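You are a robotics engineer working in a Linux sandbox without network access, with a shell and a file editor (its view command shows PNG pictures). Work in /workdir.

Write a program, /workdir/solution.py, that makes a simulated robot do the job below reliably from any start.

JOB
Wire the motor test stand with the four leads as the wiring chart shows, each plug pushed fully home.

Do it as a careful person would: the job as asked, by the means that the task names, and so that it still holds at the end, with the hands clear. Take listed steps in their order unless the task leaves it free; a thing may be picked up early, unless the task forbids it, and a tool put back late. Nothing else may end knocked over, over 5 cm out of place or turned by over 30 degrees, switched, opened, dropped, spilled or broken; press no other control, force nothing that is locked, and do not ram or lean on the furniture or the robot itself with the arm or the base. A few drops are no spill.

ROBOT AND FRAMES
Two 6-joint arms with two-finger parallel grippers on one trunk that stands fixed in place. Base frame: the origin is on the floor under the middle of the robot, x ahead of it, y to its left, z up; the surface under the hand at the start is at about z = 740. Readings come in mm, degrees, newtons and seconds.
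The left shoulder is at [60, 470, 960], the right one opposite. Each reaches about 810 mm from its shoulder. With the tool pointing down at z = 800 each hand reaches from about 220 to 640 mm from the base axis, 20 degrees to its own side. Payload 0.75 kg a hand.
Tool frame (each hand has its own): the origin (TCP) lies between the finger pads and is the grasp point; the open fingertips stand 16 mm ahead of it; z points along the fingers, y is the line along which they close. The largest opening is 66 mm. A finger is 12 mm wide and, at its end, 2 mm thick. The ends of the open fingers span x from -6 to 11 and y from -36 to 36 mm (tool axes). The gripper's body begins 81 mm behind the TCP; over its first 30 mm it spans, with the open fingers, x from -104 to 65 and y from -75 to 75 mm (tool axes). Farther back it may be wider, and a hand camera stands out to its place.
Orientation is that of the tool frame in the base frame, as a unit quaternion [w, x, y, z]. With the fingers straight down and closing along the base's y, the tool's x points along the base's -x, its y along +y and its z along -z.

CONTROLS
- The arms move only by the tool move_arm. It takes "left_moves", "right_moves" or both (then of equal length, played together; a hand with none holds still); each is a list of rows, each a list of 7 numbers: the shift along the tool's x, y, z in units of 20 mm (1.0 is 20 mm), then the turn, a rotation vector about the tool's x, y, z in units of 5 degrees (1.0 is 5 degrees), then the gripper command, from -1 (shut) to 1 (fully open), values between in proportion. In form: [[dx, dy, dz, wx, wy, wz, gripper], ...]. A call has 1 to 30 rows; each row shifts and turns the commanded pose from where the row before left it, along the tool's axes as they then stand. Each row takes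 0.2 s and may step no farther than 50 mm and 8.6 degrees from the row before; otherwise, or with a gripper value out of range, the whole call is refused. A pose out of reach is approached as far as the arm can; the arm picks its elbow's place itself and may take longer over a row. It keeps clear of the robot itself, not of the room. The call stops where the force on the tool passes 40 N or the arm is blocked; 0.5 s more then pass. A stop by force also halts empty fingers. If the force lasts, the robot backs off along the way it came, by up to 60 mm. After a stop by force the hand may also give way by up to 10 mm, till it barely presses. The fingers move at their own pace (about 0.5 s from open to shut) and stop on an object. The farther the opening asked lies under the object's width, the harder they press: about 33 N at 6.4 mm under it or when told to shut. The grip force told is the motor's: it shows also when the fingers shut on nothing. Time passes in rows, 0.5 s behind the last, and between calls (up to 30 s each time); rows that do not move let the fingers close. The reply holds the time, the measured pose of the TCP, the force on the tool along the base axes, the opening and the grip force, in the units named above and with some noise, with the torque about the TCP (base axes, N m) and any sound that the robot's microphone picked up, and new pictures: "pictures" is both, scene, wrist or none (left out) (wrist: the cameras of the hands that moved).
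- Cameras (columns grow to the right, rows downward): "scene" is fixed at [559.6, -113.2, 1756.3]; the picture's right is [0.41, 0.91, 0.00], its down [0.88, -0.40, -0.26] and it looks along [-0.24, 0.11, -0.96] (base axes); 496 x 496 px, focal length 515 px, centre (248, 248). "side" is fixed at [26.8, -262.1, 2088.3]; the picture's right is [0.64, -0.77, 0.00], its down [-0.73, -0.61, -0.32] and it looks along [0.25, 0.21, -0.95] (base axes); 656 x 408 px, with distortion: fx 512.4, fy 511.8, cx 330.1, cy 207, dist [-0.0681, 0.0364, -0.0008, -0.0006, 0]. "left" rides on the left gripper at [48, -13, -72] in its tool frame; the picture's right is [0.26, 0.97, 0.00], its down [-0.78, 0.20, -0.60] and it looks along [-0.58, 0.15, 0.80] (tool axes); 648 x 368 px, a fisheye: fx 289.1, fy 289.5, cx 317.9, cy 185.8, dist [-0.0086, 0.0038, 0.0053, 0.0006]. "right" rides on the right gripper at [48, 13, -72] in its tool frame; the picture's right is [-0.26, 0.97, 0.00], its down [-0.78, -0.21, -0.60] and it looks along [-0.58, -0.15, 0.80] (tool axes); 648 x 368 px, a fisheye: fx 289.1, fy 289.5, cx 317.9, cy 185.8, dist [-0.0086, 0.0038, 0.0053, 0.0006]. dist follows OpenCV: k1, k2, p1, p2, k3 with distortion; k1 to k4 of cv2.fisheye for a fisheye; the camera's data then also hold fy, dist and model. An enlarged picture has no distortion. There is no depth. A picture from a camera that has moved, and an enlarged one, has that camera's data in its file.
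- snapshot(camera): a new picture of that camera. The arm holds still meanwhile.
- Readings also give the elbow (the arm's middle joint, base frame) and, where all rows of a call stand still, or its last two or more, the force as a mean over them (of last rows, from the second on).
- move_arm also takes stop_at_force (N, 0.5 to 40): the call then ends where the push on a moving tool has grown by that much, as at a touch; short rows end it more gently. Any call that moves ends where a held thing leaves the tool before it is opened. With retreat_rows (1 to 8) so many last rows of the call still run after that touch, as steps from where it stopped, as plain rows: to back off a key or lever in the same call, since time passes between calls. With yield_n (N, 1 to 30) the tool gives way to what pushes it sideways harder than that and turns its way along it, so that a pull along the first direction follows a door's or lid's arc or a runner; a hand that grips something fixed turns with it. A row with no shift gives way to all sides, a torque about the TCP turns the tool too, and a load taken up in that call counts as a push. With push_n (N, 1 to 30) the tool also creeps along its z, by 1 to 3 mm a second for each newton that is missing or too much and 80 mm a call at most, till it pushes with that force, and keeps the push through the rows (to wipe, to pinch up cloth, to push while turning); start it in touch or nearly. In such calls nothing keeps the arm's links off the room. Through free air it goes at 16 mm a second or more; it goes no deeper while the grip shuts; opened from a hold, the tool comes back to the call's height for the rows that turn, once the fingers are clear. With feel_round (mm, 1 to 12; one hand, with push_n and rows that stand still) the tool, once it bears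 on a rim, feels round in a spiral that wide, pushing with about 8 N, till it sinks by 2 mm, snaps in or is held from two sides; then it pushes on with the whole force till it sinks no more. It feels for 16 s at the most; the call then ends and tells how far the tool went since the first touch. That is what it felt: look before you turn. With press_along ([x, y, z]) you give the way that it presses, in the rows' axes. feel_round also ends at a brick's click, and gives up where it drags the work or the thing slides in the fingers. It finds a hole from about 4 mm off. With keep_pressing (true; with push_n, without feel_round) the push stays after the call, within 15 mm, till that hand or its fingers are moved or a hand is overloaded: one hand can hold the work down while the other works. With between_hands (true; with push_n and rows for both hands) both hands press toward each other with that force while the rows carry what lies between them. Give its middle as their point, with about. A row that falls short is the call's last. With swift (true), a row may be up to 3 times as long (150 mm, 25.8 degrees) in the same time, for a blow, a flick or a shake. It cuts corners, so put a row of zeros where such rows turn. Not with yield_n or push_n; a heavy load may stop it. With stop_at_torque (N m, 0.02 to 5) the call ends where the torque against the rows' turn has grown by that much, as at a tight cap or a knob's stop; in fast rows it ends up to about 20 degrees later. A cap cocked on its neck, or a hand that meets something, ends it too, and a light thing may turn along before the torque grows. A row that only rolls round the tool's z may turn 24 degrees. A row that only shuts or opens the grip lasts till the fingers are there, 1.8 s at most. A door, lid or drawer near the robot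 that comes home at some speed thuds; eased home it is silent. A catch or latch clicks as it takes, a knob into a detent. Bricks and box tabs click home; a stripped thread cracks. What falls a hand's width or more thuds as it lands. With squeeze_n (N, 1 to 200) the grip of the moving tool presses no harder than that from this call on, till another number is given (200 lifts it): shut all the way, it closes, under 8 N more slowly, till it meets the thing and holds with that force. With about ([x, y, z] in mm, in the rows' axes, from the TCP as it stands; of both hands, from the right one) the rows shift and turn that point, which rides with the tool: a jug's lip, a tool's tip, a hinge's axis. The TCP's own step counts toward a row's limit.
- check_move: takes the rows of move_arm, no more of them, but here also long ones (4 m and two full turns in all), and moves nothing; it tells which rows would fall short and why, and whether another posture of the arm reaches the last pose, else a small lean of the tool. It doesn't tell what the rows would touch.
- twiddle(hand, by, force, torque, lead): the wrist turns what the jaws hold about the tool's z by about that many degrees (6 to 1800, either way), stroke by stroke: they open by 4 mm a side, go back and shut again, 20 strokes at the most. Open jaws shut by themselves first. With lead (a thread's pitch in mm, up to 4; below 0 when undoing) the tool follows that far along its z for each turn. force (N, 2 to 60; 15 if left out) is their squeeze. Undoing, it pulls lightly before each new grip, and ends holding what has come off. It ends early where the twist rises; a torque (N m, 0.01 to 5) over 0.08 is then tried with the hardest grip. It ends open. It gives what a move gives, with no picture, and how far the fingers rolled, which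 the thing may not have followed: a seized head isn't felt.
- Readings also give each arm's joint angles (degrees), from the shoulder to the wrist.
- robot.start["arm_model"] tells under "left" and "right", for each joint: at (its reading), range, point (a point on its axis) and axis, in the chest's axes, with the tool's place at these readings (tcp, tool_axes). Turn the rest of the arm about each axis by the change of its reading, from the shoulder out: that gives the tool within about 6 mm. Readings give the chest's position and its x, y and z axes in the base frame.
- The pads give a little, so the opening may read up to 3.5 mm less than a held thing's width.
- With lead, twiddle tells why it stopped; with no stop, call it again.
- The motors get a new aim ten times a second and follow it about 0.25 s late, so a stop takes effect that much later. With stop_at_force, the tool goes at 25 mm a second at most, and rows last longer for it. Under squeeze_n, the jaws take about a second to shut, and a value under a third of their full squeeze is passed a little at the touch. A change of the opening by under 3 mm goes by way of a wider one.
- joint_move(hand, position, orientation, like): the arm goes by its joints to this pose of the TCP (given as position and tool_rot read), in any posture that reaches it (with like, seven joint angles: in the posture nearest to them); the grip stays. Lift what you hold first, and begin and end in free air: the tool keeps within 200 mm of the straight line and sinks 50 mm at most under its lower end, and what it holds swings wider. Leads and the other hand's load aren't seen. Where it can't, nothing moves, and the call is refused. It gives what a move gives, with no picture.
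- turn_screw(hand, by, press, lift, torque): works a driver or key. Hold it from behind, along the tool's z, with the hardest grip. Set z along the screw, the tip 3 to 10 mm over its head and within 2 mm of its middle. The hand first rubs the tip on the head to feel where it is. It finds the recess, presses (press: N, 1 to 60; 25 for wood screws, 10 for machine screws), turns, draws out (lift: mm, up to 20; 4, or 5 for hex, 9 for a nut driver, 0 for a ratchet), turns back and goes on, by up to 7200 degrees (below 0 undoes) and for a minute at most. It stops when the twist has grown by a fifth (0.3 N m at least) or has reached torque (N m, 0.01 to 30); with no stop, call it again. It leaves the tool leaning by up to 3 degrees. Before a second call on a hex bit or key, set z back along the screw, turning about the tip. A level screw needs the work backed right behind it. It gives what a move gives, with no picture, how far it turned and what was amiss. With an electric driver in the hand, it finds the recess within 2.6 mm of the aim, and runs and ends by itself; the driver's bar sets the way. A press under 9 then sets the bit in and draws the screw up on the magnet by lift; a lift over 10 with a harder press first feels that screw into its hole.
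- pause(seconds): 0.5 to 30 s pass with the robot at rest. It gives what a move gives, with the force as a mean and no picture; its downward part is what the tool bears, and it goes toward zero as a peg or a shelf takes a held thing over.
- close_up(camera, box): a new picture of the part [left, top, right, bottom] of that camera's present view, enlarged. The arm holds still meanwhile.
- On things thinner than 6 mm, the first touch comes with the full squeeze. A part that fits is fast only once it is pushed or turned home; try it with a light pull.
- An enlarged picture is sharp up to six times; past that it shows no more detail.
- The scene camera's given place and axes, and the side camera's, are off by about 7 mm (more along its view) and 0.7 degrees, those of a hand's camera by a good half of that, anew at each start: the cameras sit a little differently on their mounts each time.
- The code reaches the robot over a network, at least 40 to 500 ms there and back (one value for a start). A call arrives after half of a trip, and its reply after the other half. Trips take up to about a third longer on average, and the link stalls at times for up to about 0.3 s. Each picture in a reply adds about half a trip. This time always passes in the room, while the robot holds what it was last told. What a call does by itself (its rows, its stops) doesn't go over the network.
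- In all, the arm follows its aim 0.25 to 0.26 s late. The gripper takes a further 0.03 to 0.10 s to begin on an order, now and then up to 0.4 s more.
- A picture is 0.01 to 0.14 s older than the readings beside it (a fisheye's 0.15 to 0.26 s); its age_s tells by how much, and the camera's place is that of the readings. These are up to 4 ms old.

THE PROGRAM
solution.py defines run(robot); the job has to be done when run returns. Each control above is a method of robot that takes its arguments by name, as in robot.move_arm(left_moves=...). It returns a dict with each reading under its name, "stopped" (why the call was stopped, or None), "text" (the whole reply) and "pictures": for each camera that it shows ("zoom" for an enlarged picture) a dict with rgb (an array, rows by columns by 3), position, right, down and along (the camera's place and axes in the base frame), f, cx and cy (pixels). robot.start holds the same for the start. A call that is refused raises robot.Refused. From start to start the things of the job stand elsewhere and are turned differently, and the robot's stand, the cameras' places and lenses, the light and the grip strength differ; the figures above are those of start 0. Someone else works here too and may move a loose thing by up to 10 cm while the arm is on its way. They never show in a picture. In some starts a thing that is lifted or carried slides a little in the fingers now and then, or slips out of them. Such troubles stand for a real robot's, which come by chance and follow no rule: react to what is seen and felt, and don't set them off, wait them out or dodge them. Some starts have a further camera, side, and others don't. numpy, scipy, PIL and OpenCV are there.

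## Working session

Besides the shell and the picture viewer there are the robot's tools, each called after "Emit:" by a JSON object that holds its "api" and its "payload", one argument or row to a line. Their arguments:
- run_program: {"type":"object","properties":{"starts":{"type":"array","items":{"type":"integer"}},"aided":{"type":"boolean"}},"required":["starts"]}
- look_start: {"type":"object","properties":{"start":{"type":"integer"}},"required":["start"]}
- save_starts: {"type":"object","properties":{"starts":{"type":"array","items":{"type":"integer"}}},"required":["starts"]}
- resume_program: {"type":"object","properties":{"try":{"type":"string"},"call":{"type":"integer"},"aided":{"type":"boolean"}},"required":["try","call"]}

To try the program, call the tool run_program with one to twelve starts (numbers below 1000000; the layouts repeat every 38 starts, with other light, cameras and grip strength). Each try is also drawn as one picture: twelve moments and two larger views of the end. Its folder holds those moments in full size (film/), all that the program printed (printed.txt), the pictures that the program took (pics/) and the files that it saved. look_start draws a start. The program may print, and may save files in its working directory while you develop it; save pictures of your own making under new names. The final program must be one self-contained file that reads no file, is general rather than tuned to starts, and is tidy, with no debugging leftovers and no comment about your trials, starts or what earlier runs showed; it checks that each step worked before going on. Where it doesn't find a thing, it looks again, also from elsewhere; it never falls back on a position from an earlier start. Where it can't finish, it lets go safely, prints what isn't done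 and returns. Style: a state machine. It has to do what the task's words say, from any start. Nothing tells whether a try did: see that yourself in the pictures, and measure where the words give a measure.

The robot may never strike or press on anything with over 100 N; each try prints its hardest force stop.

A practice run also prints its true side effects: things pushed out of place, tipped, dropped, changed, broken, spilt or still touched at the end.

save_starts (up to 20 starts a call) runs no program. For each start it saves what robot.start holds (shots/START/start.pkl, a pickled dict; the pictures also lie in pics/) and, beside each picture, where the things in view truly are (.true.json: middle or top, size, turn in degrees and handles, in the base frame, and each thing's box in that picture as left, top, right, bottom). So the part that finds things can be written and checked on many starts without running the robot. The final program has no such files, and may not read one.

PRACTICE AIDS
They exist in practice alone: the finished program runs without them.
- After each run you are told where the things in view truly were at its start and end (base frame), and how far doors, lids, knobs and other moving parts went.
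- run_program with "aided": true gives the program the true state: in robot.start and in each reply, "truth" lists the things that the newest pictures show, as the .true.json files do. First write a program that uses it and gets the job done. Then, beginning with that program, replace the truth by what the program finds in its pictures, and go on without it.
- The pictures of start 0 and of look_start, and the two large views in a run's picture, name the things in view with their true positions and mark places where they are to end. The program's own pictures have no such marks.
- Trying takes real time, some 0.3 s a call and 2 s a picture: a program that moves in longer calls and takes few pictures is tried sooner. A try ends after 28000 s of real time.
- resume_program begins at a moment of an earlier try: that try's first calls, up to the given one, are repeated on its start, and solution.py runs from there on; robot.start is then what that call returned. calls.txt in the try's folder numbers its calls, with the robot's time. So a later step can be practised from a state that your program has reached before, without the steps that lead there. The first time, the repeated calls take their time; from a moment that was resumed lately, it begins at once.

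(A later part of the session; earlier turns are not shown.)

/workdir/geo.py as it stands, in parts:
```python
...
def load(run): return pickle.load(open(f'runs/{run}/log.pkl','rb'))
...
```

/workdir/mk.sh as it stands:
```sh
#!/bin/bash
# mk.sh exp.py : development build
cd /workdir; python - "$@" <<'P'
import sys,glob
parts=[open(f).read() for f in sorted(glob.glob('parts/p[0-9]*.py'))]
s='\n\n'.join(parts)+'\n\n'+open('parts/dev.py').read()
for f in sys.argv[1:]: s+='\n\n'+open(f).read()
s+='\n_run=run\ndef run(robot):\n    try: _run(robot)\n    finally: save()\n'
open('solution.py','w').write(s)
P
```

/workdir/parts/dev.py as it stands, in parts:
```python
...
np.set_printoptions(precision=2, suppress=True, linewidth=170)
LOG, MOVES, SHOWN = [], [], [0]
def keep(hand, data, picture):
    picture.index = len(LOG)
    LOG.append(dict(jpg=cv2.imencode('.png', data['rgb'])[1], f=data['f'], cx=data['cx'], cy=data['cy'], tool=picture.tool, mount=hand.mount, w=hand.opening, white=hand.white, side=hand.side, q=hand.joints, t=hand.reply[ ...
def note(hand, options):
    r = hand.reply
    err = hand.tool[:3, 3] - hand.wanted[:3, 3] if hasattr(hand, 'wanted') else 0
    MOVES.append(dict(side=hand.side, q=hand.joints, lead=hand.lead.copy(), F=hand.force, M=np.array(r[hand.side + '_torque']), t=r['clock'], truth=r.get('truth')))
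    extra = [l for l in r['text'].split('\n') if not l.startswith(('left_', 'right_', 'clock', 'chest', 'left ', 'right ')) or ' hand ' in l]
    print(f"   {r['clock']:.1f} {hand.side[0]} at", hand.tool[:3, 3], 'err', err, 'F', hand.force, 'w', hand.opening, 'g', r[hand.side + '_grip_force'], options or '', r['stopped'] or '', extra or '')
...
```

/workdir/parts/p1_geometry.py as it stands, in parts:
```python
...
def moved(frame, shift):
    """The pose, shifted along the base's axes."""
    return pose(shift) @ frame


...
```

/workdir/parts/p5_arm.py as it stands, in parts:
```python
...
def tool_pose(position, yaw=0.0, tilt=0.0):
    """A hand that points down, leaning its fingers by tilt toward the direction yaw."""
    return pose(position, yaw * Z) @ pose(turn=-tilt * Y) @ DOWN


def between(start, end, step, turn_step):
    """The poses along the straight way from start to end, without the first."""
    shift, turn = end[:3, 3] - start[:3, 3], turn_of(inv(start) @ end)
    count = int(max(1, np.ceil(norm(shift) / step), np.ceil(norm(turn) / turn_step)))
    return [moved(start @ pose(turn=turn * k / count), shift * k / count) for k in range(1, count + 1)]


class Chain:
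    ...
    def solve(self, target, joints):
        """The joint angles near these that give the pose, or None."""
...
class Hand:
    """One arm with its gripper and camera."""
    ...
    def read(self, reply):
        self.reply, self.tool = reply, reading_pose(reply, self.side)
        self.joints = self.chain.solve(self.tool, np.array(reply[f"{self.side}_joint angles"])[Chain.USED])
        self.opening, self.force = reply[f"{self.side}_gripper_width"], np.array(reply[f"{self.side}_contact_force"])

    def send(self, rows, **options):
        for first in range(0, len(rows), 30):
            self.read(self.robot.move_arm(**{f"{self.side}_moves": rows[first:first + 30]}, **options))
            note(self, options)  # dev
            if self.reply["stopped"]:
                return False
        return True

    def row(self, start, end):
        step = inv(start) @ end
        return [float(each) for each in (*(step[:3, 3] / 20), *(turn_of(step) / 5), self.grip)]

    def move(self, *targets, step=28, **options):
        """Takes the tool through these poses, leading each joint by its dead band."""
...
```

Emit:
{"api": "run_program", "payload": {
  "starts": [0,9,17]
}}

```text
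start 0: the program ran to its end; ended at 206 s after 151 calls; force stops 0; side effects: none; picture: runs/011_start0/film.png
truly, at the start (base frame, mm): orange lead middle [419.0, -125.0, 745.0]; orange plug middle [414.0, 78.0, 750.0], turned 1.0 degrees; orange plug middle [420.0, -328.0, 750.0], turned -179.0 degrees; grey lead middle [350.0, 179.0, 744.0]; grey plug middle [418.0, 349.0, 748.0], turned -23.0 degrees; grey plug middle [272.0, 15.0, 748.0], turned 150.0 degrees; yellow lead middle [307.0, -104.0, 743.0]; yellow plug middle [401.0, 129.0, 748.0], turned -31.0 degrees; yellow plug middle [237.0, -347.0, 748.0], turned 164.0 degrees; green lead middle [311.0, -19.0, 744.0]; green plug middle [281.0, 292.0, 747.0], turned 4.0 degrees; green plug middle [323.0, -330.0, 747.0], turned 175.0 degrees; wiring chart middle [736.0, -4.0, 873.0], turned -90.0 degrees
truly, at the end (base frame, mm): orange lead middle [419.0, -125.0, 745.0]; orange plug middle [414.0, 78.0, 750.0], turned 1.0 degrees; orange plug middle [420.0, -328.0, 750.0], turned -179.0 degrees; grey lead middle [350.0, 179.0, 744.0]; grey plug middle [418.0, 349.0, 748.0], turned -23.0 degrees; grey plug middle [272.0, 15.0, 748.0], turned 150.0 degrees; yellow lead middle [307.0, -104.0, 743.0]; yellow plug middle [401.0, 129.0, 748.0], turned -31.0 degrees; yellow plug middle [237.0, -347.0, 748.0], turned 164.0 degrees; green lead middle [311.0, -19.0, 744.0]; green plug middle [281.0, 292.0, 747.0], turned 4.0 degrees; green plug middle [323.0, -330.0, 747.0], turned 175.0 degrees

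   171.7 r at [423.6 -60.5 797. ] err [  93.6  269.5 -203. ] F [0.8 3.7 3.5] w 66.0 g 0.0   
   172.6 r at [424.9 -62.3 796.4] err [  94.9  267.7 -203.6] F [-2.5 -1.9  1.8] w 66.0 g 0.0   
   174.2 r at [425.4 -63.3 796.4] err [  95.4  266.7 -203.6] F [1.3 3.5 0.1] w 66.0 g 0.1   
   175.2 r at [426.9 -64.5 796.1] err [  96.9  265.5 -203.9] F [ 1.7  3.1 -0.2] w 66.0 g 0.0   
   176.8 r at [428.4 -66.6 795.3] err [  98.4  263.4 -204.7] F [ 4.9  8.3 -2.1] w 66.0 g 0.2   
   177.8 r at [428.9 -68.7 793.7] err [  98.9  261.3 -206.3] F [ 8.1 12.5 -2.8] w 66.0 g 0.0   
   179.3 r at [428.7 -69.9 792.6] err [  98.7  260.1 -207.4] F [ 8.1 13.5 -5.5] w 66.0 g 0.0   
   180.3 r at [429.5 -70.  792.8] err [  99.5  260.  -207.2] F [ 1.7  4.  -1.7] w 66.0 g 0.0   
   181.9 r at [431.8 -70.8 793.9] err [ 101.8  259.2 -206.1] F [-5.4 -7.5 -0.8] w 66.0 g 0.1   
   182.9 r at [432.3 -70.4 794.1] err [ 102.3  259.6 -205.9] F [ -9.1 -11.4   3. ] w 66.0 g 0.2   
   184.5 r at [433.7 -71.1 793.5] err [ 103.7  258.9 -206.5] F [-6.9 -9.   2.5] w 66.0 g 0.1   
   185.5 r at [435.3 -72.3 789.3] err [ 105.3  257.7 -210.7] F [ -8.6 -11.5   2.1] w 66.0 g 0.0   
   187.1 r at [439.  -71.4 789.5] err [ 109.   258.6 -210.5] F [-1.8 -0.3  1.3] w 66.0 g 0.0   
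   188.1 r at [438.9 -72.  787.2] err [ 108.9  258.  -212.8] F [-7.2 -9.2  3.2] w 66.0 g 0.0   
   189.7 r at [440.1 -70.2 785.7] err [ 110.1  259.8 -214.3] F [-6.1 -8.4  2.7] w 66.0 g 0.0   
   190.6 r at [440.8 -69.6 782.5] err [ 110.8  260.4 -217.5] F [-6.1 -8.   2.6] w 66.0 g 0.1   
   192.2 r at [442.  -68.5 780.6] err [ 112.   261.5 -219.4] F [ -6.9 -10.5   3.5] w 66.0 g 0.0   
   193.2 r at [441.9 -66.  778.1] err [ 111.9  264.  -221.9] F [ -8.2 -12.8   3.3] w 66.0 g 0.1   
   194.8 r at [442.1 -63.7 775.3] err [ 112.1  266.3 -224.7] F [ -7.7 -11.7   2.8] w 66.0 g 0.1   
   195.8 r at [441.  -60.5 776.7] err [ 111.   269.5 -223.3] F [-6.  -9.7  2.3] w 66.0 g 0.0   
   197.3 r at [440.2 -58.1 777.8] err [ 110.2  271.9 -222.2] F [ 1.5 -0.2 -1.1] w 66.0 g 0.0   
   198.3 r at [437.4 -57.  777.4] err [ 107.4  273.  -222.6] F [ 0.4 -0.5 -2.9] w 66.0 g 0.0   
   199.9 r at [436.3 -54.7 779.7] err [ 106.3  275.3 -220.3] F [-3.1 -5.6 -2.4] w 66.0 g 0.1   
   200.9 r at [436.4 -53.3 781. ] err [ 106.4  276.7 -219. ] F [ 1.5  0.3 -3.9] w 66.0 g 0.0   
   202.5 r at [435.9 -51.  783. ] err [ 105.9  279.  -217. ] F [ 0.2 -0.5 -4.9] w 66.0 g 0.1   
   206.1 r at [ 331.2 -328.1  998.6] err [ 1.2  1.9 -1.4] F [7.8 4.5 1.1] w 66.0 g 0.1

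start 9: the program ran to its end; ended at 217 s after 151 calls; force stops 0; side effects: none; picture: runs/011_start9/film.png
truly, at the start (base frame, mm): orange lead middle [433.0, -62.0, 745.0]; orange plug middle [455.0, 140.0, 750.0], turned -8.0 degrees; orange plug middle [428.0, -265.0, 750.0], turned -177.0 degrees; grey lead middle [362.0, 140.0, 744.0]; grey plug middle [340.0, 321.0, 748.0], turned 10.0 degrees; grey plug middle [368.0, -42.0, 748.0], turned -179.0 degrees; yellow lead middle [330.0, -37.0, 743.0]; yellow plug middle [310.0, 213.0, 748.0], turned 11.0 degrees; yellow plug middle [317.0, -289.0, 748.0], turned 176.0 degrees; green lead middle [398.0, -81.0, 743.0]; green plug middle [410.0, 231.0, 747.0], turned -2.0 degrees; green plug middle [384.0, -393.0, 747.0], turned 177.0 degrees
truly, at the end (base frame, mm): orange lead middle [433.0, -62.0, 745.0]; orange plug middle [455.0, 140.0, 750.0], turned -8.0 degrees; orange plug middle [428.0, -265.0, 750.0], turned -177.0 degrees; grey lead middle [362.0, 140.0, 744.0]; grey plug middle [340.0, 321.0, 748.0], turned 10.0 degrees; grey plug middle [368.0, -42.0, 748.0], turned -179.0 degrees; yellow lead middle [330.0, -37.0, 743.0]; yellow plug middle [310.0, 213.0, 748.0], turned 11.0 degrees; yellow plug middle [317.0, -289.0, 748.0], turned 176.0 degrees; green lead middle [398.0, -81.0, 743.0]; green plug middle [410.0, 231.0, 747.0], turned -2.0 degrees; green plug middle [384.0, -393.0, 747.0], turned 177.0 degrees
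 g 0.2   
   181.0 r at [425.6 -60.8 794.4] err [  95.6  269.2 -205.6] F [0.  1.8 2.8] w 66.0 g 0.1   
   182.0 r at [425.5 -61.3 794.1] err [  95.5  268.7 -205.9] F [0.4 2.6 2. ] w 66.0 g 0.1   
   183.7 r at [425.4 -62.9 793.2] err [  95.4  267.1 -206.8] F [ 4.6  8.1 -0.9] w 66.0 g 0.1   
   184.7 r at [427.3 -64.8 791.8] err [  97.3  265.2 -208.2] F [ 6.9 10.  -2.9] w 66.0 g 0.0   
   186.3 r at [428.3 -68.5 789.5] err [  98.3  261.5 -210.5] F [ 7.4 12.1 -4.1] w 66.0 g 0.1   
   187.5 r at [429.  -69.5 789.7] err [  99.   260.5 -210.3] F [ 8.1 11.9 -5.1] w 66.0 g 0.0   
   189.1 r at [430.9 -69.9 792.4] err [ 100.9  260.1 -207.6] F [ 6.8 11.2 -5.4] w 66.0 g 0.0   
   190.1 r at [431.4 -69.6 792.5] err [ 101.4  260.4 -207.5] F [ 4.5  8.2 -2.9] w 66.0 g 0.0   
   191.8 r at [433.1 -71.  792.5] err [ 103.1  259.  -207.5] F [-2.5 -5.1 -1.2] w 66.0 g 0.1   
   192.9 r at [434.1 -69.8 792.7] err [ 104.1  260.2 -207.3] F [-0.4  0.3  0.5] w 66.0 g 0.0   
   194.6 r at [434.1 -71.7 790.9] err [ 104.1  258.3 -209.1] F [ -8.5 -10.9   1.9] w 66.0 g 0.1   
   195.6 r at [435.1 -72.8 786.6] err [ 105.1  257.2 -213.4] F [-7.5 -9.7  2.7] w 66.0 g 0.1   
   197.3 r at [437.6 -73.1 786.1] err [ 107.6  256.9 -213.9] F [ -8.7 -10.8   2.1] w 66.0 g 0.1   
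   198.3 r at [437.9 -72.1 783.9] err [ 107.9  257.9 -216.1] F [-7.9 -9.1  3.4] w 66.0 g 0.1   
   200.0 r at [439.6 -69.8 782.7] err [ 109.6  260.2 -217.3] F [-4.8 -8.   1.3] w 66.0 g 0.0   
   201.0 r at [441.7 -68.8 782.4] err [ 111.7  261.2 -217.6] F [-3.3 -4.3  3.1] w 66.0 g 0.0   
   202.7 r at [442.3 -67.2 777.4] err [ 112.3  262.8 -222.6] F [-1.1 -2.7  2. ] w 66.0 g 0.0   
   203.8 r at [443.1 -66.  776.7] err [ 113.1  264.  -223.3] F [-6.1 -8.   2.9] w 66.0 g 0.1   
   205.5 r at [442.8 -64.6 774.9] err [ 112.8  265.4 -225.1] F [-5.5 -7.5  2.9] w 66.0 g 0.0   
   206.5 r at [441.1 -61.8 776. ] err [ 111.1  268.2 -224. ] F [-6.1 -9.5  1.4] w 66.0 g 0.0   
   208.1 r at [440.7 -59.3 778.9] err [ 110.7  270.7 -221.1] F [-4.5 -8.   1.4] w 66.0 g 0.0   
   209.2 r at [439.  -55.7 780.5] err [ 109.   274.3 -219.5] F [-5.6 -8.1  0.5] w 66.0 g 0.1   
   210.8 r at [437.8 -53.8 780.9] err [ 107.8  276.2 -219.1] F [ 1.  -0.5 -1.7] w 66.0 g 0.1   
   212.0 r at [437.6 -52.3 781.3] err [ 107.6  277.7 -218.7] F [ 2.9  1.4 -4.2] w 66.0 g 0.1   
   213.6 r at [436.3 -51.3 783.1] err [ 106.3  278.7 -216.9] F [-0.4 -0.8 -5.7] w 66.0 g 0.1   
   217.3 r at [ 333.7 -328.9  996.9] err [ 3.7  1.1 -3.1] F [7.3 4.4 1.9] w 66.0 g 0.0

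start 17: the program ran to its end; ended at 223 s after 151 calls; force stops 0; side effects: none; picture: runs/011_start17/film.png
truly, at the start (base frame, mm): orange lead middle [475.0, -70.0, 745.0]; orange plug middle [478.0, 133.0, 750.0], turned -1.0 degrees; orange plug middle [469.0, -273.0, 750.0], turned 179.0 degrees; grey lead middle [431.0, 235.0, 748.0]; grey plug middle [401.0, 415.0, 748.0], turned 5.0 degrees; grey plug middle [463.0, 56.0, 753.0], turned -169.0 degrees; yellow lead middle [394.0, 17.0, 743.0]; yellow plug middle [459.0, 261.0, 748.0], turned -15.0 degrees; yellow plug middle [324.0, -226.0, 748.0], turned 165.0 degrees; green lead middle [369.0, 130.0, 744.0]; green plug middle [338.0, 441.0, 747.0], turned 5.0 degrees; green plug middle [392.0, -182.0, 747.0], turned -179.0 degrees
truly, at the end (base frame, mm): orange lead middle [475.0, -70.0, 745.0]; orange plug middle [478.0, 133.0, 750.0], turned -1.0 degrees; orange plug middle [469.0, -273.0, 750.0], turned 179.0 degrees; grey lead middle [431.0, 235.0, 748.0]; grey plug middle [401.0, 415.0, 748.0], turned 5.0 degrees; grey plug middle [463.0, 56.0, 753.0], turned -169.0 degrees; yellow lead middle [394.0, 17.0, 743.0]; yellow plug middle [459.0, 261.0, 748.0], turned -15.0 degrees; yellow plug middle [324.0, -226.0, 748.0], turned 165.0 degrees; green lead middle [369.0, 130.0, 744.0]; green plug middle [338.0, 441.0, 747.0], turned 5.0 degrees; green plug middle [392.0, -182.0, 747.0], turned -179.0 degrees
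5.7 r at [426.2 -59.9 796.4] err [  96.2  270.1 -203.6] F [0.2 1.2 2.5] w 66.0 g 0.0   
   186.9 r at [426.  -60.7 796.1] err [  96.   269.3 -203.9] F [0.8 1.7 1.8] w 66.0 g 0.1   
   188.6 r at [427.  -62.6 795.3] err [  97.   267.4 -204.7] F [ 3.6  6.  -0.4] w 66.0 g 0.2   
   189.6 r at [428.  -63.  795.2] err [  98.   267.  -204.8] F [ 5.2  8.9 -1.2] w 66.0 g 0.2   
   191.3 r at [429.3 -66.2 793.4] err [  99.3  263.8 -206.6] F [ 3.3  6.1 -1.9] w 66.0 g 0.0   
   192.4 r at [429.8 -67.6 793.1] err [  99.8  262.4 -206.9] F [ 7.4 11.7 -3.8] w 66.0 g 0.1   
   194.2 r at [430.8 -68.5 793.7] err [ 100.8  261.5 -206.3] F [ 6.8 10.3 -5.5] w 66.0 g 0.1   
   195.2 r at [431.8 -69.  794. ] err [ 101.8  261.  -206. ] F [ 2.9  4.8 -3.2] w 66.0 g 0.1   
   196.9 r at [433.7 -70.7 793.7] err [ 103.7  259.3 -206.3] F [-4.  -4.6 -0.5] w 66.0 g 0.0   
   198.0 r at [434.6 -69.  794. ] err [ 104.6  261.  -206. ] F [-2.5 -2.9  0.4] w 66.0 g 0.1   
   199.7 r at [434.7 -70.4 792.9] err [ 104.7  259.6 -207.1] F [ -8.5 -12.    2.4] w 66.0 g 0.2   
   200.8 r at [436.4 -70.4 790.4] err [ 106.4  259.6 -209.6] F [-6.3 -7.3  3.6] w 66.0 g 0.0   
   202.5 r at [438.9 -71.1 788.1] err [ 108.9  258.9 -211.9] F [ -9.  -10.8   3. ] w 66.0 g 0.1   
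   203.6 r at [440.2 -68.9 787.8] err [ 110.2  261.1 -212.2] F [-2.7 -4.1  2.1] w 66.0 g 0.0   
   205.2 r at [441.5 -68.4 785.8] err [ 111.5  261.6 -214.2] F [-3.2 -4.6  2.4] w 66.0 g 0.1   
   206.3 r at [441.5 -68.7 782. ] err [ 111.5  261.3 -218. ] F [ -7.8 -11.7   3.3] w 66.0 g 0.1   
   207.9 r at [442.9 -67.5 780. ] err [ 112.9  262.5 -220. ] F [ -7.5 -11.1   2.5] w 66.0 g 0.0   
   209.1 r at [444.1 -65.7 778.5] err [ 114.1  264.3 -221.5] F [ -7.1 -10.6   3.3] w 66.0 g 0.2   
   210.8 r at [444.2 -62.7 777.1] err [ 114.2  267.3 -222.9] F [-6.  -8.9  3.4] w 66.0 g 0.0   
   211.9 r at [442.9 -60.  779.5] err [ 112.9  270.  -220.5] F [ -6.7 -10.1   1.8] w 66.0 g 0.0   
   213.6 r at [442.1 -58.2 781.1] err [ 112.1  271.8 -218.9] F [-5.3 -9.4  0.7] w 66.0 g 0.1   
   214.7 r at [440.1 -55.  781.3] err [ 110.1  275.  -218.7] F [-1.5 -3.2 -0.9] w 66.0 g 0.1   
   216.4 r at [439.9 -53.3 783.5] err [ 109.9  276.7 -216.5] F [-3.9 -7.5 -1.1] w 66.0 g 0.1   
   217.5 r at [439.8 -51.7 784.7] err [ 109.8  278.3 -215.3] F [-3.7 -5.1 -3. ] w 66.0 g 0.0   
   219.2 r at [438.5 -50.  785.5] err [ 108.5  280.  -214.5] F [-0.4 -1.7 -5.5] w 66.0 g 0.1   
   223.1 r at [ 331.8 -327.6  998.8] err [ 1.8  2.4 -1.2] F [ 6.5  4.3 -0.1] w 66.0 g 0.1
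```

```bash
cd /workdir; cat > /tmp/m.py <<'E'
import pickle,numpy as np
import matplotlib; matplotlib.use('Agg'); import matplotlib.pyplot as plt
np.set_printoptions(precision=2,suppress=True,linewidth=170)
fig,ax=plt.subplots(4,6,figsize=(18,11))
for run,c in (('011_start0','r'),('011_start9','g'),('011_start17','b')):
    D=pickle.load(open(f'runs/{run}/d.pkl','rb'))
    for r,(side,a,b) in enumerate([('left',1,37),('left',38,74),('right',1,37),('right',38,74)]):
        d=[x for x in D if x['side']==side][a:b]
        lag=np.array([x['qc']-x['q'] for x in d]); dq=np.diff([x['q'] for x in d],axis=0,prepend=[d[0]['q']])
        tau=np.array([x['J'][:3].T@x['F']*180/np.pi/1000+x['J'][3:].T@x['M'] for x in d])
        for j in range(6):
            mv=abs(dq[:,j])>.1
            ax[r,j].plot(lag[mv,j],-tau[mv,j],c+'o',ms=4); ax[r,j].plot(lag[~mv,j],-tau[~mv,j],c+'x',ms=4); ax[r,j].grid(True)
plt.tight_layout(); plt.savefig('v/a.png',dpi=85)
E
python /tmp/m.py
```

```text
Traceback (most recent call last):
  File "/tmp/m.py", line 2, in <module>
    import matplotlib; matplotlib.use('Agg'); import matplotlib.pyplot as plt
    ^^^^^^^^^^^^^^^^^
ModuleNotFoundError: No module named 'matplotlib'
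```

View /workdir/v/a.png

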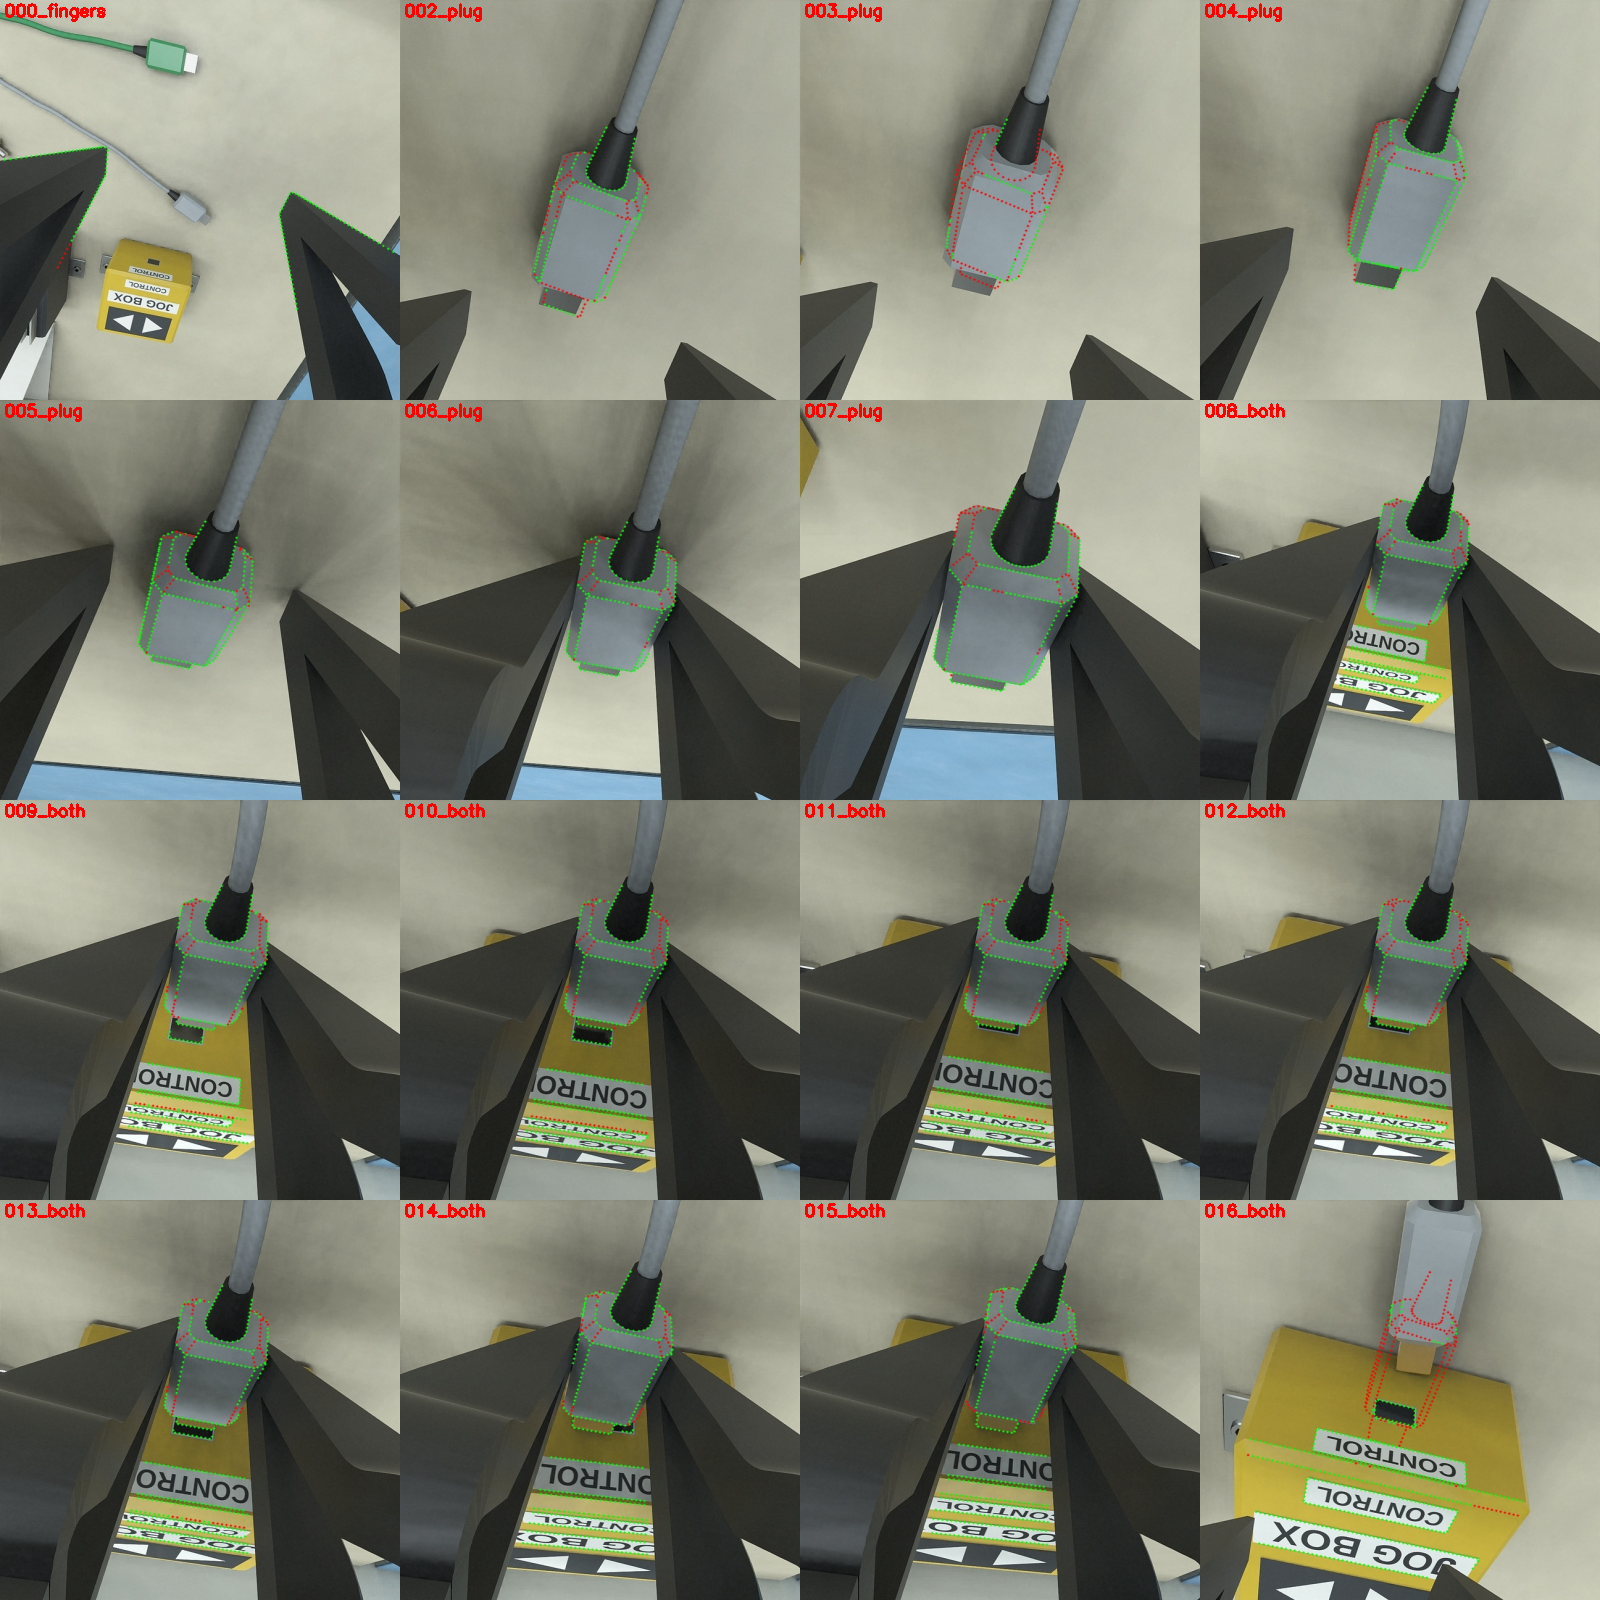

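```bash
cd /workdir; cat > /tmp/m.py <<'E'
import pickle,numpy as np,cv2
np.set_printoptions(precision=2,suppress=True,linewidth=170)
S=230; im=np.full((4*S,6*S,3),255,np.uint8); TR=[2,2.5,2,.3,.3,.3]
for r in range(4):
  for j in range(6):
    cv2.rectangle(im,(j*S,r*S),(j*S+S,r*S+S),(0,0,0)); cv2.line(im,(j*S+S//2,r*S),(j*S+S//2,r*S+S),(200,)*3); cv2.line(im,(j*S,r*S+S//2),(j*S+S,r*S+S//2),(200,)*3)
for run,c in (('011_start0',(0,0,255)),('011_start9',(0,160,0)),('011_start17',(255,0,0))):
    D=pickle.load(open(f'runs/{run}/d.pkl','rb'))
    for r,(side,a,b) in enumerate([('left',1,37),('left',38,74),('right',1,37),('right',38,74)]):
        d=[x for x in D if x['side']==side][a:b]
        lag=np.array([x['qc']-x['q'] for x in d]); dq=np.diff([x['q'] for x in d],axis=0,prepend=[d[0]['q']])
        tau=-np.array([x['J'][:3].T@x['F']*180/np.pi/1000+x['J'][3:].T@x['M'] for x in d])
        for j in range(6):
            for l,t,m in zip(lag[:,j],tau[:,j],abs(dq[:,j])>.1):
                cv2.circle(im,(int(j*S+S/2+l/1.2*S/2),int(r*S+S/2-t/TR[j]*S/2)),3,c,-1 if m else 1)
cv2.imwrite('v/p.png',im)
E
python /tmp/m.py
```

```text
(no output)
```

View /workdir/v/p.png

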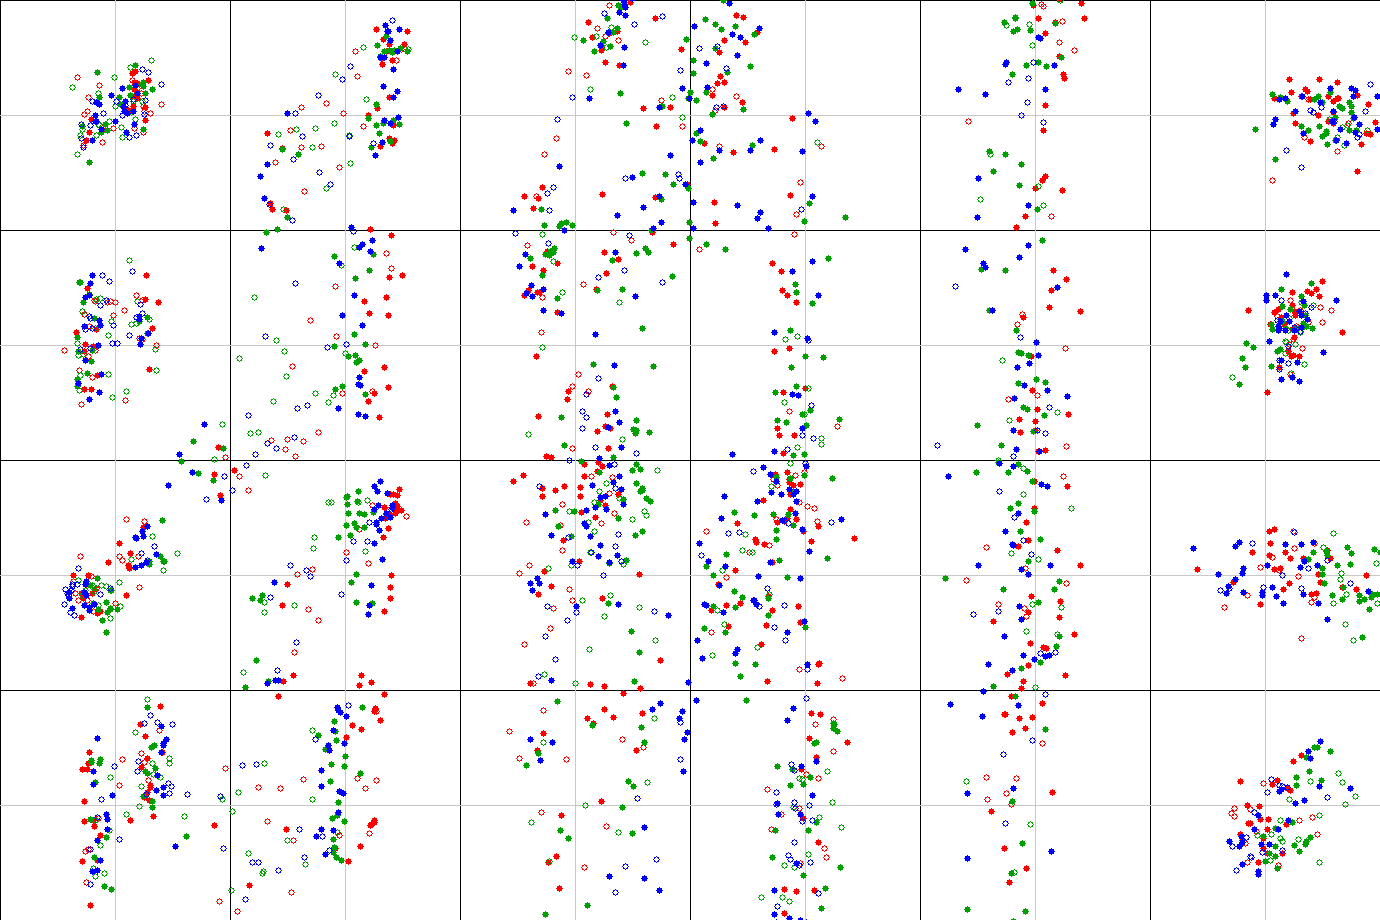

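```bash
cd /workdir; cat > /tmp/m.py <<'E'
import pickle,numpy as np,cv2
np.set_printoptions(precision=2,suppress=True,linewidth=170)
for side,a,b in [('left',1,37),('left',38,74)]:
    d=[]
    for run in ('011_start0','011_start9','011_start17'):
        d+=[x for x in pickle.load(open(f'runs/{run}/d.pkl','rb')) if x['side']==side][a:b]
    lag=np.array([x['qc']-x['q'] for x in d]); W=np.array([np.r_[x['F'],x['M']] for x in d])
    A=np.c_[lag,np.ones(len(lag))]; c=np.linalg.lstsq(A,W,rcond=None)[0]; print('W=lag*c\n',c,'res',(A@c-W).std(0),'sd',W.std(0))
    B=np.c_[W,np.ones(len(lag))]; c=np.linalg.lstsq(B,lag,rcond=None)[0]; print('lag=W*c\n',c.round(3).tolist(),'res',(B@c-lag).std(0),'sd',lag.std(0))
    print(d[10]['J'])
d=[x for x in pickle.load(open(f'runs/011_start0/d.pkl','rb')) if x['side']=='left'][38:74]
for p,x in zip(d,d[1:]): print((x['qc']-p['qc'])[:3],(x['q']-p['q'])[:3],'lag',x['qc']-x['q'],x['F'],x['M'],-x['J'][:3].T[:3]@x['F']*.0573)
E
python /tmp/m.py
```

```text
W=lag*c
 [[ 1.45  2.33 -0.23 -0.06 -0.07 -0.02]
 [-5.24  2.91  6.68 -0.01  0.01 -0.01]
 [ 9.78 -5.49  1.96  0.09  0.1   0.03]
 [ 2.79  1.21  2.17  0.06  0.04 -0.25]
 [ 3.73 -2.5  -0.11  0.05  0.06  0.03]
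 [ 1.09  0.92  1.45  0.02  0.01 -0.19]
 [ 1.66  1.16  1.04  0.05  0.05 -0.12]] res [1.55 1.07 0.79 0.07 0.07 0.05] sd [4.82 2.63 3.35 0.08 0.08 0.07]
lag=W*c
 [[0.078, -0.02, 0.066, 0.028, -0.006, -0.038], [0.119, 0.001, -0.046, 0.013, 0.016, -0.004], [0.026, 0.131, 0.068, 0.0, 0.009, -0.007], [0.289, 0.074, -0.115, 0.895, -0.068, -0.822], [-1.45, -0.773, -1.357, 0.64, 0.303, 0.039], [1.654, 0.663, 0.553, -2.347, 0.01, 0.941], [0.0, 0.028, 0.091, -1.075, 0.008, 0.724]] res [0.16 0.11 0.14 0.28 0.22 0.32] sd [0.24 0.49 0.39 0.33 0.23 0.37]
[[-2.73 -1.88 -6.19 -1.04 -2.11 -0.  ]
 [-6.32  1.02  3.36 -0.97  2.63  0.  ]
 [-0.   -6.86 -4.75 -0.42 -0.88 -0.  ]
 [ 0.    0.48  0.48 -0.6   0.7  -0.38]
 [ 0.    0.88  0.88  0.33  0.66  0.01]
 [-1.    0.   -0.    0.73  0.28  0.92]]
W=lag*c
 [[  2.91  -1.93  -0.29  -0.01  -0.07   0.02]
 [ -4.53   6.72   3.93  -0.01   0.03  -0.01]
 [  6.68  -8.25   2.78  -0.03   0.01  -0.04]
 [  1.9   -0.73  -0.64   0.09  -0.16  -0.21]
 [ 10.55 -14.68   0.61   0.06   0.02  -0.02]
 [ -1.45   2.83  -1.1    0.1   -0.13  -0.23]
 [ -0.84   1.19   1.3    0.04   0.03   0.01]] res [1.93 2.55 0.78 0.1  0.07 0.06] sd [4.32 5.63 2.93 0.1  0.08 0.07]
lag=W*c
 [[0.066, -0.037, 0.075, 0.031, -0.056, -0.011], [0.027, 0.002, 0.022, 0.019, -0.061, -0.0], [0.059, 0.202, 0.054, -0.009, 0.046, -0.001], [-0.225, 0.277, -0.88, 0.211, 0.111, 0.511], [-0.736, -0.759, -0.539, -0.39, -0.155, -0.231], [0.246, 0.159, -0.012, -0.02, -0.322, -1.02], [0.032, -0.414, 0.258, -0.084, -0.239, 0.194]] res [0.14 0.22 0.27 0.17 0.23 0.19] sd [0.26 0.65 0.37 0.18 0.27 0.2 ]
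[[ -7.63  -0.77  -2.77  -2.31  -1.35  -0.  ]
 [ -6.98   1.04   3.74  -1.33   3.07   0.  ]
 [ -0.   -10.29  -6.15  -1.02  -0.94  -0.  ]
 [  0.     0.8    0.8   -0.57   0.81  -0.44]
 [  0.     0.6    0.6    0.77   0.47   0.08]
 [ -1.     0.     0.     0.29   0.36   0.89]]
[-0.18 -0.51 -0.31] [ 0.02  0.05 -0.24] lag [-0.28 -0.28 -0.54 -0.06  0.08  0.13] [-3.6  3.9 -2.6] [-0.1   0.   -0.13] [-0.07 -1.98 -2.36]
[-0.26 -0.3  -0.21] [-0.14  0.02 -0.11] lag [-0.4  -0.6  -0.64  0.34 -0.2  -0.17] [-2.9  3.9 -2.6] [ 0.15  0.   -0.03] [ 0.24 -1.94 -2.24]
[-0.16 -0.54 -0.12] [-0.32 -0.04 -0.38] lag [-0.25 -1.1  -0.38  0.07 -0.12  0.02] [ 0.  -2.5 -5.1] [0.11 0.02 0.19] [-0.97 -2.76 -1.15]
[-0.14 -0.5  -0.17] [-0.02 -0.3  -0.25] lag [-0.37 -1.3  -0.3  -0.22 -0.27  0.15] [-0.9 -0.2 -5.9] [-0.11 -0.14  0.02] [-0.47 -3.44 -2.1 ]
[-0.09 -0.32 -0.09] [-0.13 -0.26 -0.31] lag [-0.32 -1.36 -0.08 -0.29 -0.19  0.36] [ 1.1 -3.4 -5.1] [0.09 0.11 0.07] [-0.84 -2.69 -0.82]
[-0.26  0.32 -0.44] [-0.28 -0.03 -0.18] lag [-0.3  -1.01 -0.34 -0.18 -0.07  0.6 ] [-2.2  2.6 -5. ] [ 0.02 -0.07 -0.05] [ 0.05 -3.19 -2.66]
[-0.28  0.35 -0.4 ] [-0.36 -0.03 -0.4 ] lag [-0.22 -0.63 -0.34 -0.27 -0.24  0.48] [-3.2  3.6 -2.9] [ 0.21  0.04 -0.05] [ 0.02 -2.07 -2.31]
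[-0.2   0.16 -0.23] [-0.22 -0.03 -0.45] lag [-0.2  -0.44 -0.12 -0.43 -0.35  0.81] [-6.5  7.1 -2.3] [ 0.07 -0.04  0.  ] [-0.03 -2.07 -3.37]
[-0.16  0.4  -0.13] [-0.09 -0.01 -0.1 ] lag [-0.26 -0.03 -0.15 -0.17 -0.39  0.57] [-6.9  8.5 -0.1] [ 0.21  0.02 -0.04] [ 0.36 -0.87 -2.96]
[-0.28  0.4  -0.11] [-0.35  0.06 -0.15] lag [-0.19  0.32 -0.11 -0.31 -0.32  0.6 ] [-6.8  8.3  1.6] [ 0.21 -0.02 -0.08] [ 0.35  0.15 -2.3 ]
[-0.19  0.51 -0.45] [-0.06  0.52 -0.24] lag [-0.32  0.31 -0.32 -0.29 -0.36  0.69] [-9.2 11.4  0.4] [ 0.19  0.   -0.01] [ 0.54 -0.9  -3.79]
[0.09 0.47 0.19] [-0.02  0.58 -0.  ] lag [-0.21  0.2  -0.13 -0.22 -0.16  0.28] [-8.8 11.8  0.9] [-0.15  0.01 -0.12] [ 0.89 -0.7  -3.69]
[0.18 0.55 0.12] [-0.04  0.32  0.02] lag [ 0.    0.43 -0.03 -0.09  0.08  0.3 ] [-3.   5.1  2.7] [ 0.02  0.06 -0.01] [ 0.74  1.08 -0.67]
[0.22 0.29 0.21] [-0.    0.27  0.04] lag [ 0.23  0.45  0.14 -0.24 -0.14  0.31] [-2.5  5.   1.8] [-0.08 -0.03 -0.06] [ 0.92  0.56 -0.9 ]
[0.07 0.2  0.41] [ 0.    0.38 -0.04] lag [ 0.29  0.27  0.59 -0.32 -0.1   0.32] [ 2.4 -0.6  4.3] [ 0.13  0.14 -0.03] [0.8 2.7 2. ]
[0.19 0.13 0.35] [ 0.05 -0.04  0.63] lag [ 0.43  0.43  0.31 -0.34  0.29  0.24] [ 1.5 -1.8  3.3] [0.12 0.13 0.07] [-0.07  2.15  1.78]
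[0.08 0.24 0.3 ] [0.18 0.47 0.21] lag [ 0.33  0.2   0.39 -0.25 -0.32  0.29] [-2.3  5.6  2.5] [-0.13 -0.01 -0.03] [ 1.24  0.85 -0.84]
[-0.09 -0.27 -0.35] [-0.04  0.02  0.  ] lag [ 0.28 -0.09  0.04 -0.18 -0.1   0.53] [-1.4  1.9  1.1] [ 0.22  0.04 -0.06] [ 0.15  0.39 -0.31]
[-0.26 -0.4  -0.26] [ 0.04  0.03 -0.27] lag [-0.01 -0.52  0.05  0.02 -0.43  0.17] [-6.4  8.5 -2.4] [-0.09  0.02 -0.12] [ 0.63 -2.48 -3.83]
[-0.2  -0.21 -0.44] [-0.01  0.04 -0.19] lag [-0.2  -0.77 -0.2  -0.17 -0.3   0.26] [-4.   4.4 -2.5] [ 0.    0.03 -0.13] [ 0.03 -2.05 -2.51]
[-0.12 -0.48 -0.32] [-0.09 -0.   -0.27] lag [-0.23 -1.25 -0.25 -0.05 -0.04  0.21] [-2.3  1.  -3.6] [0.17 0.   0.02] [-0.59 -2.31 -1.82]
[-0.18 -0.32 -0.1 ] [-0.07 -0.26 -0.01] lag [-0.35 -1.32 -0.35 -0.    0.26  0.33] [ 3.3 -6.  -4.9] [-0.01  0.07 -0.06] [-0.97 -2.19  0.25]
[-0.26 -0.51 -0.23] [-0.43 -0.68 -0.18] lag [-0.18 -1.15 -0.4  -0.23  0.03  0.58] [ 3.8 -5.3 -5.4] [ 0.19  0.03 -0.02] [-0.5  -2.56 -0.03]
[0.28 0.51 0.15] [-0.01 -0.09  0.14] lag [ 0.11 -0.54 -0.39 -0.17  0.26  0.44] [ 2.6 -5.  -1.4] [ 0.18  0.02 -0.07] [-0.89 -0.31  1.06]
[0.16 0.22 0.43] [ 0.    0.03 -0.05] lag [ 0.26 -0.36  0.09 -0.11  0.09  0.29] [ 2.7 -2.5  0.6] [ 0.16  0.03 -0.04] [0.15 0.68 1.21]
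[0.3  0.25 0.39] [ 0.2  -0.01  0.2 ] lag [ 0.36 -0.1   0.29 -0.09  0.17  0.29] [ 5.4 -6.6  1. ] [ 0.09  0.04 -0.11] [-0.32  1.36  2.71]
[0.23 0.59 0.3 ] [0.2  0.01 0.36] lag [ 0.39  0.49  0.22 -0.15  0.2   0.14] [0.4 0.6 2.7] [-0.05 -0.16 -0.12] [0.41 1.54 0.84]
[0.27 0.42 0.22] [0.21 0.42 0.04] lag [ 0.45  0.49  0.4  -0.13  0.11  0.45] [ 2.8 -1.   3.6] [-0.02 -0.08 -0.07] [0.81 2.32 1.9 ]
[0.1  0.4  0.28] [0.23 0.43 0.35] lag [0.32 0.46 0.33 0.18 0.11 0.31] [ 2.3 -0.2  2.1] [-0.06 -0.11 -0.12] [0.9  1.36 1.13]
[-0.23  0.4  -0.35] [-0.    0.26  0.16] lag [ 0.1   0.6  -0.18 -0.05  0.04  0.37] [0.2 1.4 3.1] [ 0.19  0.   -0.02] [0.63 1.66 0.72]
[-0.12  0.45 -0.34] [ 0.03  0.69 -0.13] lag [-0.04  0.36 -0.39 -0.1  -0.21  0.1 ] [-9.  12.1  0.3] [-0.02  0.04 -0.1 ] [ 0.86 -1.57 -4.33]
[-0.19  0.53 -0.27] [-0.02  0.43 -0.08] lag [-0.21  0.45 -0.58 -0.33 -0.02  0.26] [-9.  11.7  1.8] [0.13 0.16 0.05] [ 0.7  -0.72 -3.78]
[-0.23  0.53 -0.33] [-0.15  0.73 -0.67] lag [-0.29  0.25 -0.24 -0.31 -0.19  0.39] [-9.2 12.7  1. ] [-0.14  0.   -0.05] [ 1.03 -1.34 -4.32]
[-0.28  0.31 -0.15] [-0.05  0.3  -0.32] lag [-0.53  0.25 -0.07  0.   -0.16  0.05] [-3.5  3.6  2.5] [ 0.09  0.13 -0.02] [-0.08  0.83 -0.66]
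[-0.11  0.42 -0.37] [-0.32  0.26  0.06] lag [-0.32  0.42 -0.5  -0.3   0.08  0.27] [-8.6  8.8  2. ] [0.09 0.08 0.07] [-0.18 -0.38 -2.97]
```

```bash
cd /workdir; python - <<'E'
s=open('parts/dev.py').read()
s=s.replace("LOG, MOVES, SHOWN = [], [], [0]\n","LOG, MOVES, SHOWN = [], [], [0]\nimport builtins\n_out=open('log.txt','w',buffering=1)\ndef log(*a): builtins.print(*a,file=_out)\n").replace("    print(","    log(")
s=s.replace("if not l.startswith(('left_', 'right_', 'clock', 'chest', 'left ', 'right ')) or ' hand ' in l]","if not l.startswith(('left_', 'right_', 'clock', 'chest')) and 'joints allow' not in l]")
open('parts/dev.py','w').write(s)
E
cat > e2.py <<'E'
def run(robot):
    A=Hand(robot,'left'); H=A; Hand(robot,'right').move(tool_pose([330,-330,1000]))
    cmd=H.tool.copy(); q=H.joints.copy()
    def raw(Ts,**o):
        nonlocal cmd,q
        rows=[]
        for w in Ts: rows.append(H.row(cmd,w)); cmd=w; q=H.chain.solve(w,q)
        H.send(rows,**o); return q-H.joints
    for step,n,o in [(.01,1,{}),(.05,1,{}),(.2,1,{}),(.5,1,{}),(1,1,{}),(3,1,{}),(.02,10,{}),(.1,10,{}),(.3,10,{}),(.5,1,dict(stop_at_force=30))]:
        raw(between(cmd,tool_pose([370,200,860],0,25),28,6)); raw(between(cmd,tool_pose([400,200,860],0,25),28,6))
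        L=[];P=[]
        for k in range(16):
            L.append(raw([moved(cmd,X*step*(i+1)) for i in range(n)],**o)); P.append(H.tool[:3,3]-cmd[:3,3])
        print(step,n,o,'dlag',np.diff(L,axis=0).std(0),'sd',np.std(L,0),'dp',np.diff(P,axis=0).std(0))
E
./mk.sh e2.py
```

```text
(no output)
```

Emit:
{"api": "run_program", "payload": {
  "starts": [0]
}}

```text
start 0: the program ran to its end; ended at 271 s after 181 calls; force stops 0; side effects: none; picture: runs/012_start0/film.png
truly, at the start (base frame, mm): orange lead middle [419.0, -125.0, 745.0]; orange plug middle [414.0, 78.0, 750.0], turned 1.0 degrees; orange plug middle [420.0, -328.0, 750.0], turned -179.0 degrees; grey lead middle [350.0, 179.0, 744.0]; grey plug middle [418.0, 349.0, 748.0], turned -23.0 degrees; grey plug middle [272.0, 15.0, 748.0], turned 150.0 degrees; yellow lead middle [307.0, -104.0, 743.0]; yellow plug middle [401.0, 129.0, 748.0], turned -31.0 degrees; yellow plug middle [237.0, -347.0, 748.0], turned 164.0 degrees; green lead middle [311.0, -19.0, 744.0]; green plug middle [281.0, 292.0, 747.0], turned 4.0 degrees; green plug middle [323.0, -330.0, 747.0], turned 175.0 degrees; wiring chart middle [736.0, -4.0, 873.0], turned -90.0 degrees
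truly, at the end (base frame, mm): orange lead middle [419.0, -125.0, 745.0]; orange plug middle [414.0, 78.0, 750.0], turned 1.0 degrees; orange plug middle [420.0, -328.0, 750.0], turned -179.0 degrees; grey lead middle [350.0, 179.0, 744.0]; grey plug middle [418.0, 349.0, 748.0], turned -23.0 degrees; grey plug middle [272.0, 15.0, 748.0], turned 150.0 degrees; yellow lead middle [307.0, -104.0, 743.0]; yellow plug middle [401.0, 129.0, 748.0], turned -31.0 degrees; yellow plug middle [237.0, -347.0, 748.0], turned 164.0 degrees; green lead middle [311.0, -19.0, 744.0]; green plug middle [281.0, 292.0, 747.0], turned 4.0 degrees; green plug middle [323.0, -330.0, 747.0], turned 175.0 degrees; wiring chart middle [736.0, -4.0, 873.0], turned -90.0 degrees
0.01 1 {} dlag [0.02 0.02 0.02 0.02 0.04 0.04] sd [0.05 0.04 0.09 0.06 0.03 0.06] dp [0.06 0.07 0.07]
0.05 1 {} dlag [0.03 0.03 0.04 0.11 0.05 0.12] sd [0.03 0.05 0.09 0.08 0.05 0.11] dp [0.07 0.1  0.11]
0.2 1 {} dlag [0.04 0.02 0.04 0.11 0.04 0.15] sd [0.04 0.02 0.03 0.1  0.04 0.13] dp [0.18 0.15 0.14]
0.5 1 {} dlag [0.06 0.07 0.08 0.13 0.07 0.19] sd [0.05 0.07 0.07 0.1  0.06 0.14] dp [0.39 0.29 0.38]
1 1 {} dlag [0.08 0.07 0.09 0.11 0.09 0.14] sd [0.09 0.06 0.08 0.1  0.08 0.12] dp [0.4  0.51 0.57]
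3 1 {} dlag [0.11 0.07 0.06 0.11 0.08 0.18] sd [0.07 0.11 0.08 0.1  0.06 0.14] dp [0.4  0.75 0.6 ]
0.02 10 {} dlag [0.03 0.02 0.04 0.08 0.07 0.1 ] sd [0.05 0.02 0.04 0.09 0.09 0.13] dp [0.11 0.14 0.1 ]
0.1 10 {} dlag [0.08 0.04 0.08 0.12 0.09 0.19] sd [0.07 0.27 0.07 0.23 0.28 0.26] dp [0.49 0.38 0.22]
0.3 10 {} dlag [0.08 0.1  0.12 0.12 0.11 0.13] sd [0.09 0.1  0.21 0.2  0.25 0.29] dp [0.52 0.48 0.61]
0.5 1 {'stop_at_force': 30} dlag [0.07 0.09 0.12 0.08 0.1  0.13] sd [0.06 0.11 0.13 0.08 0.06 0.14] dp [0.5  0.34 0.37]
```

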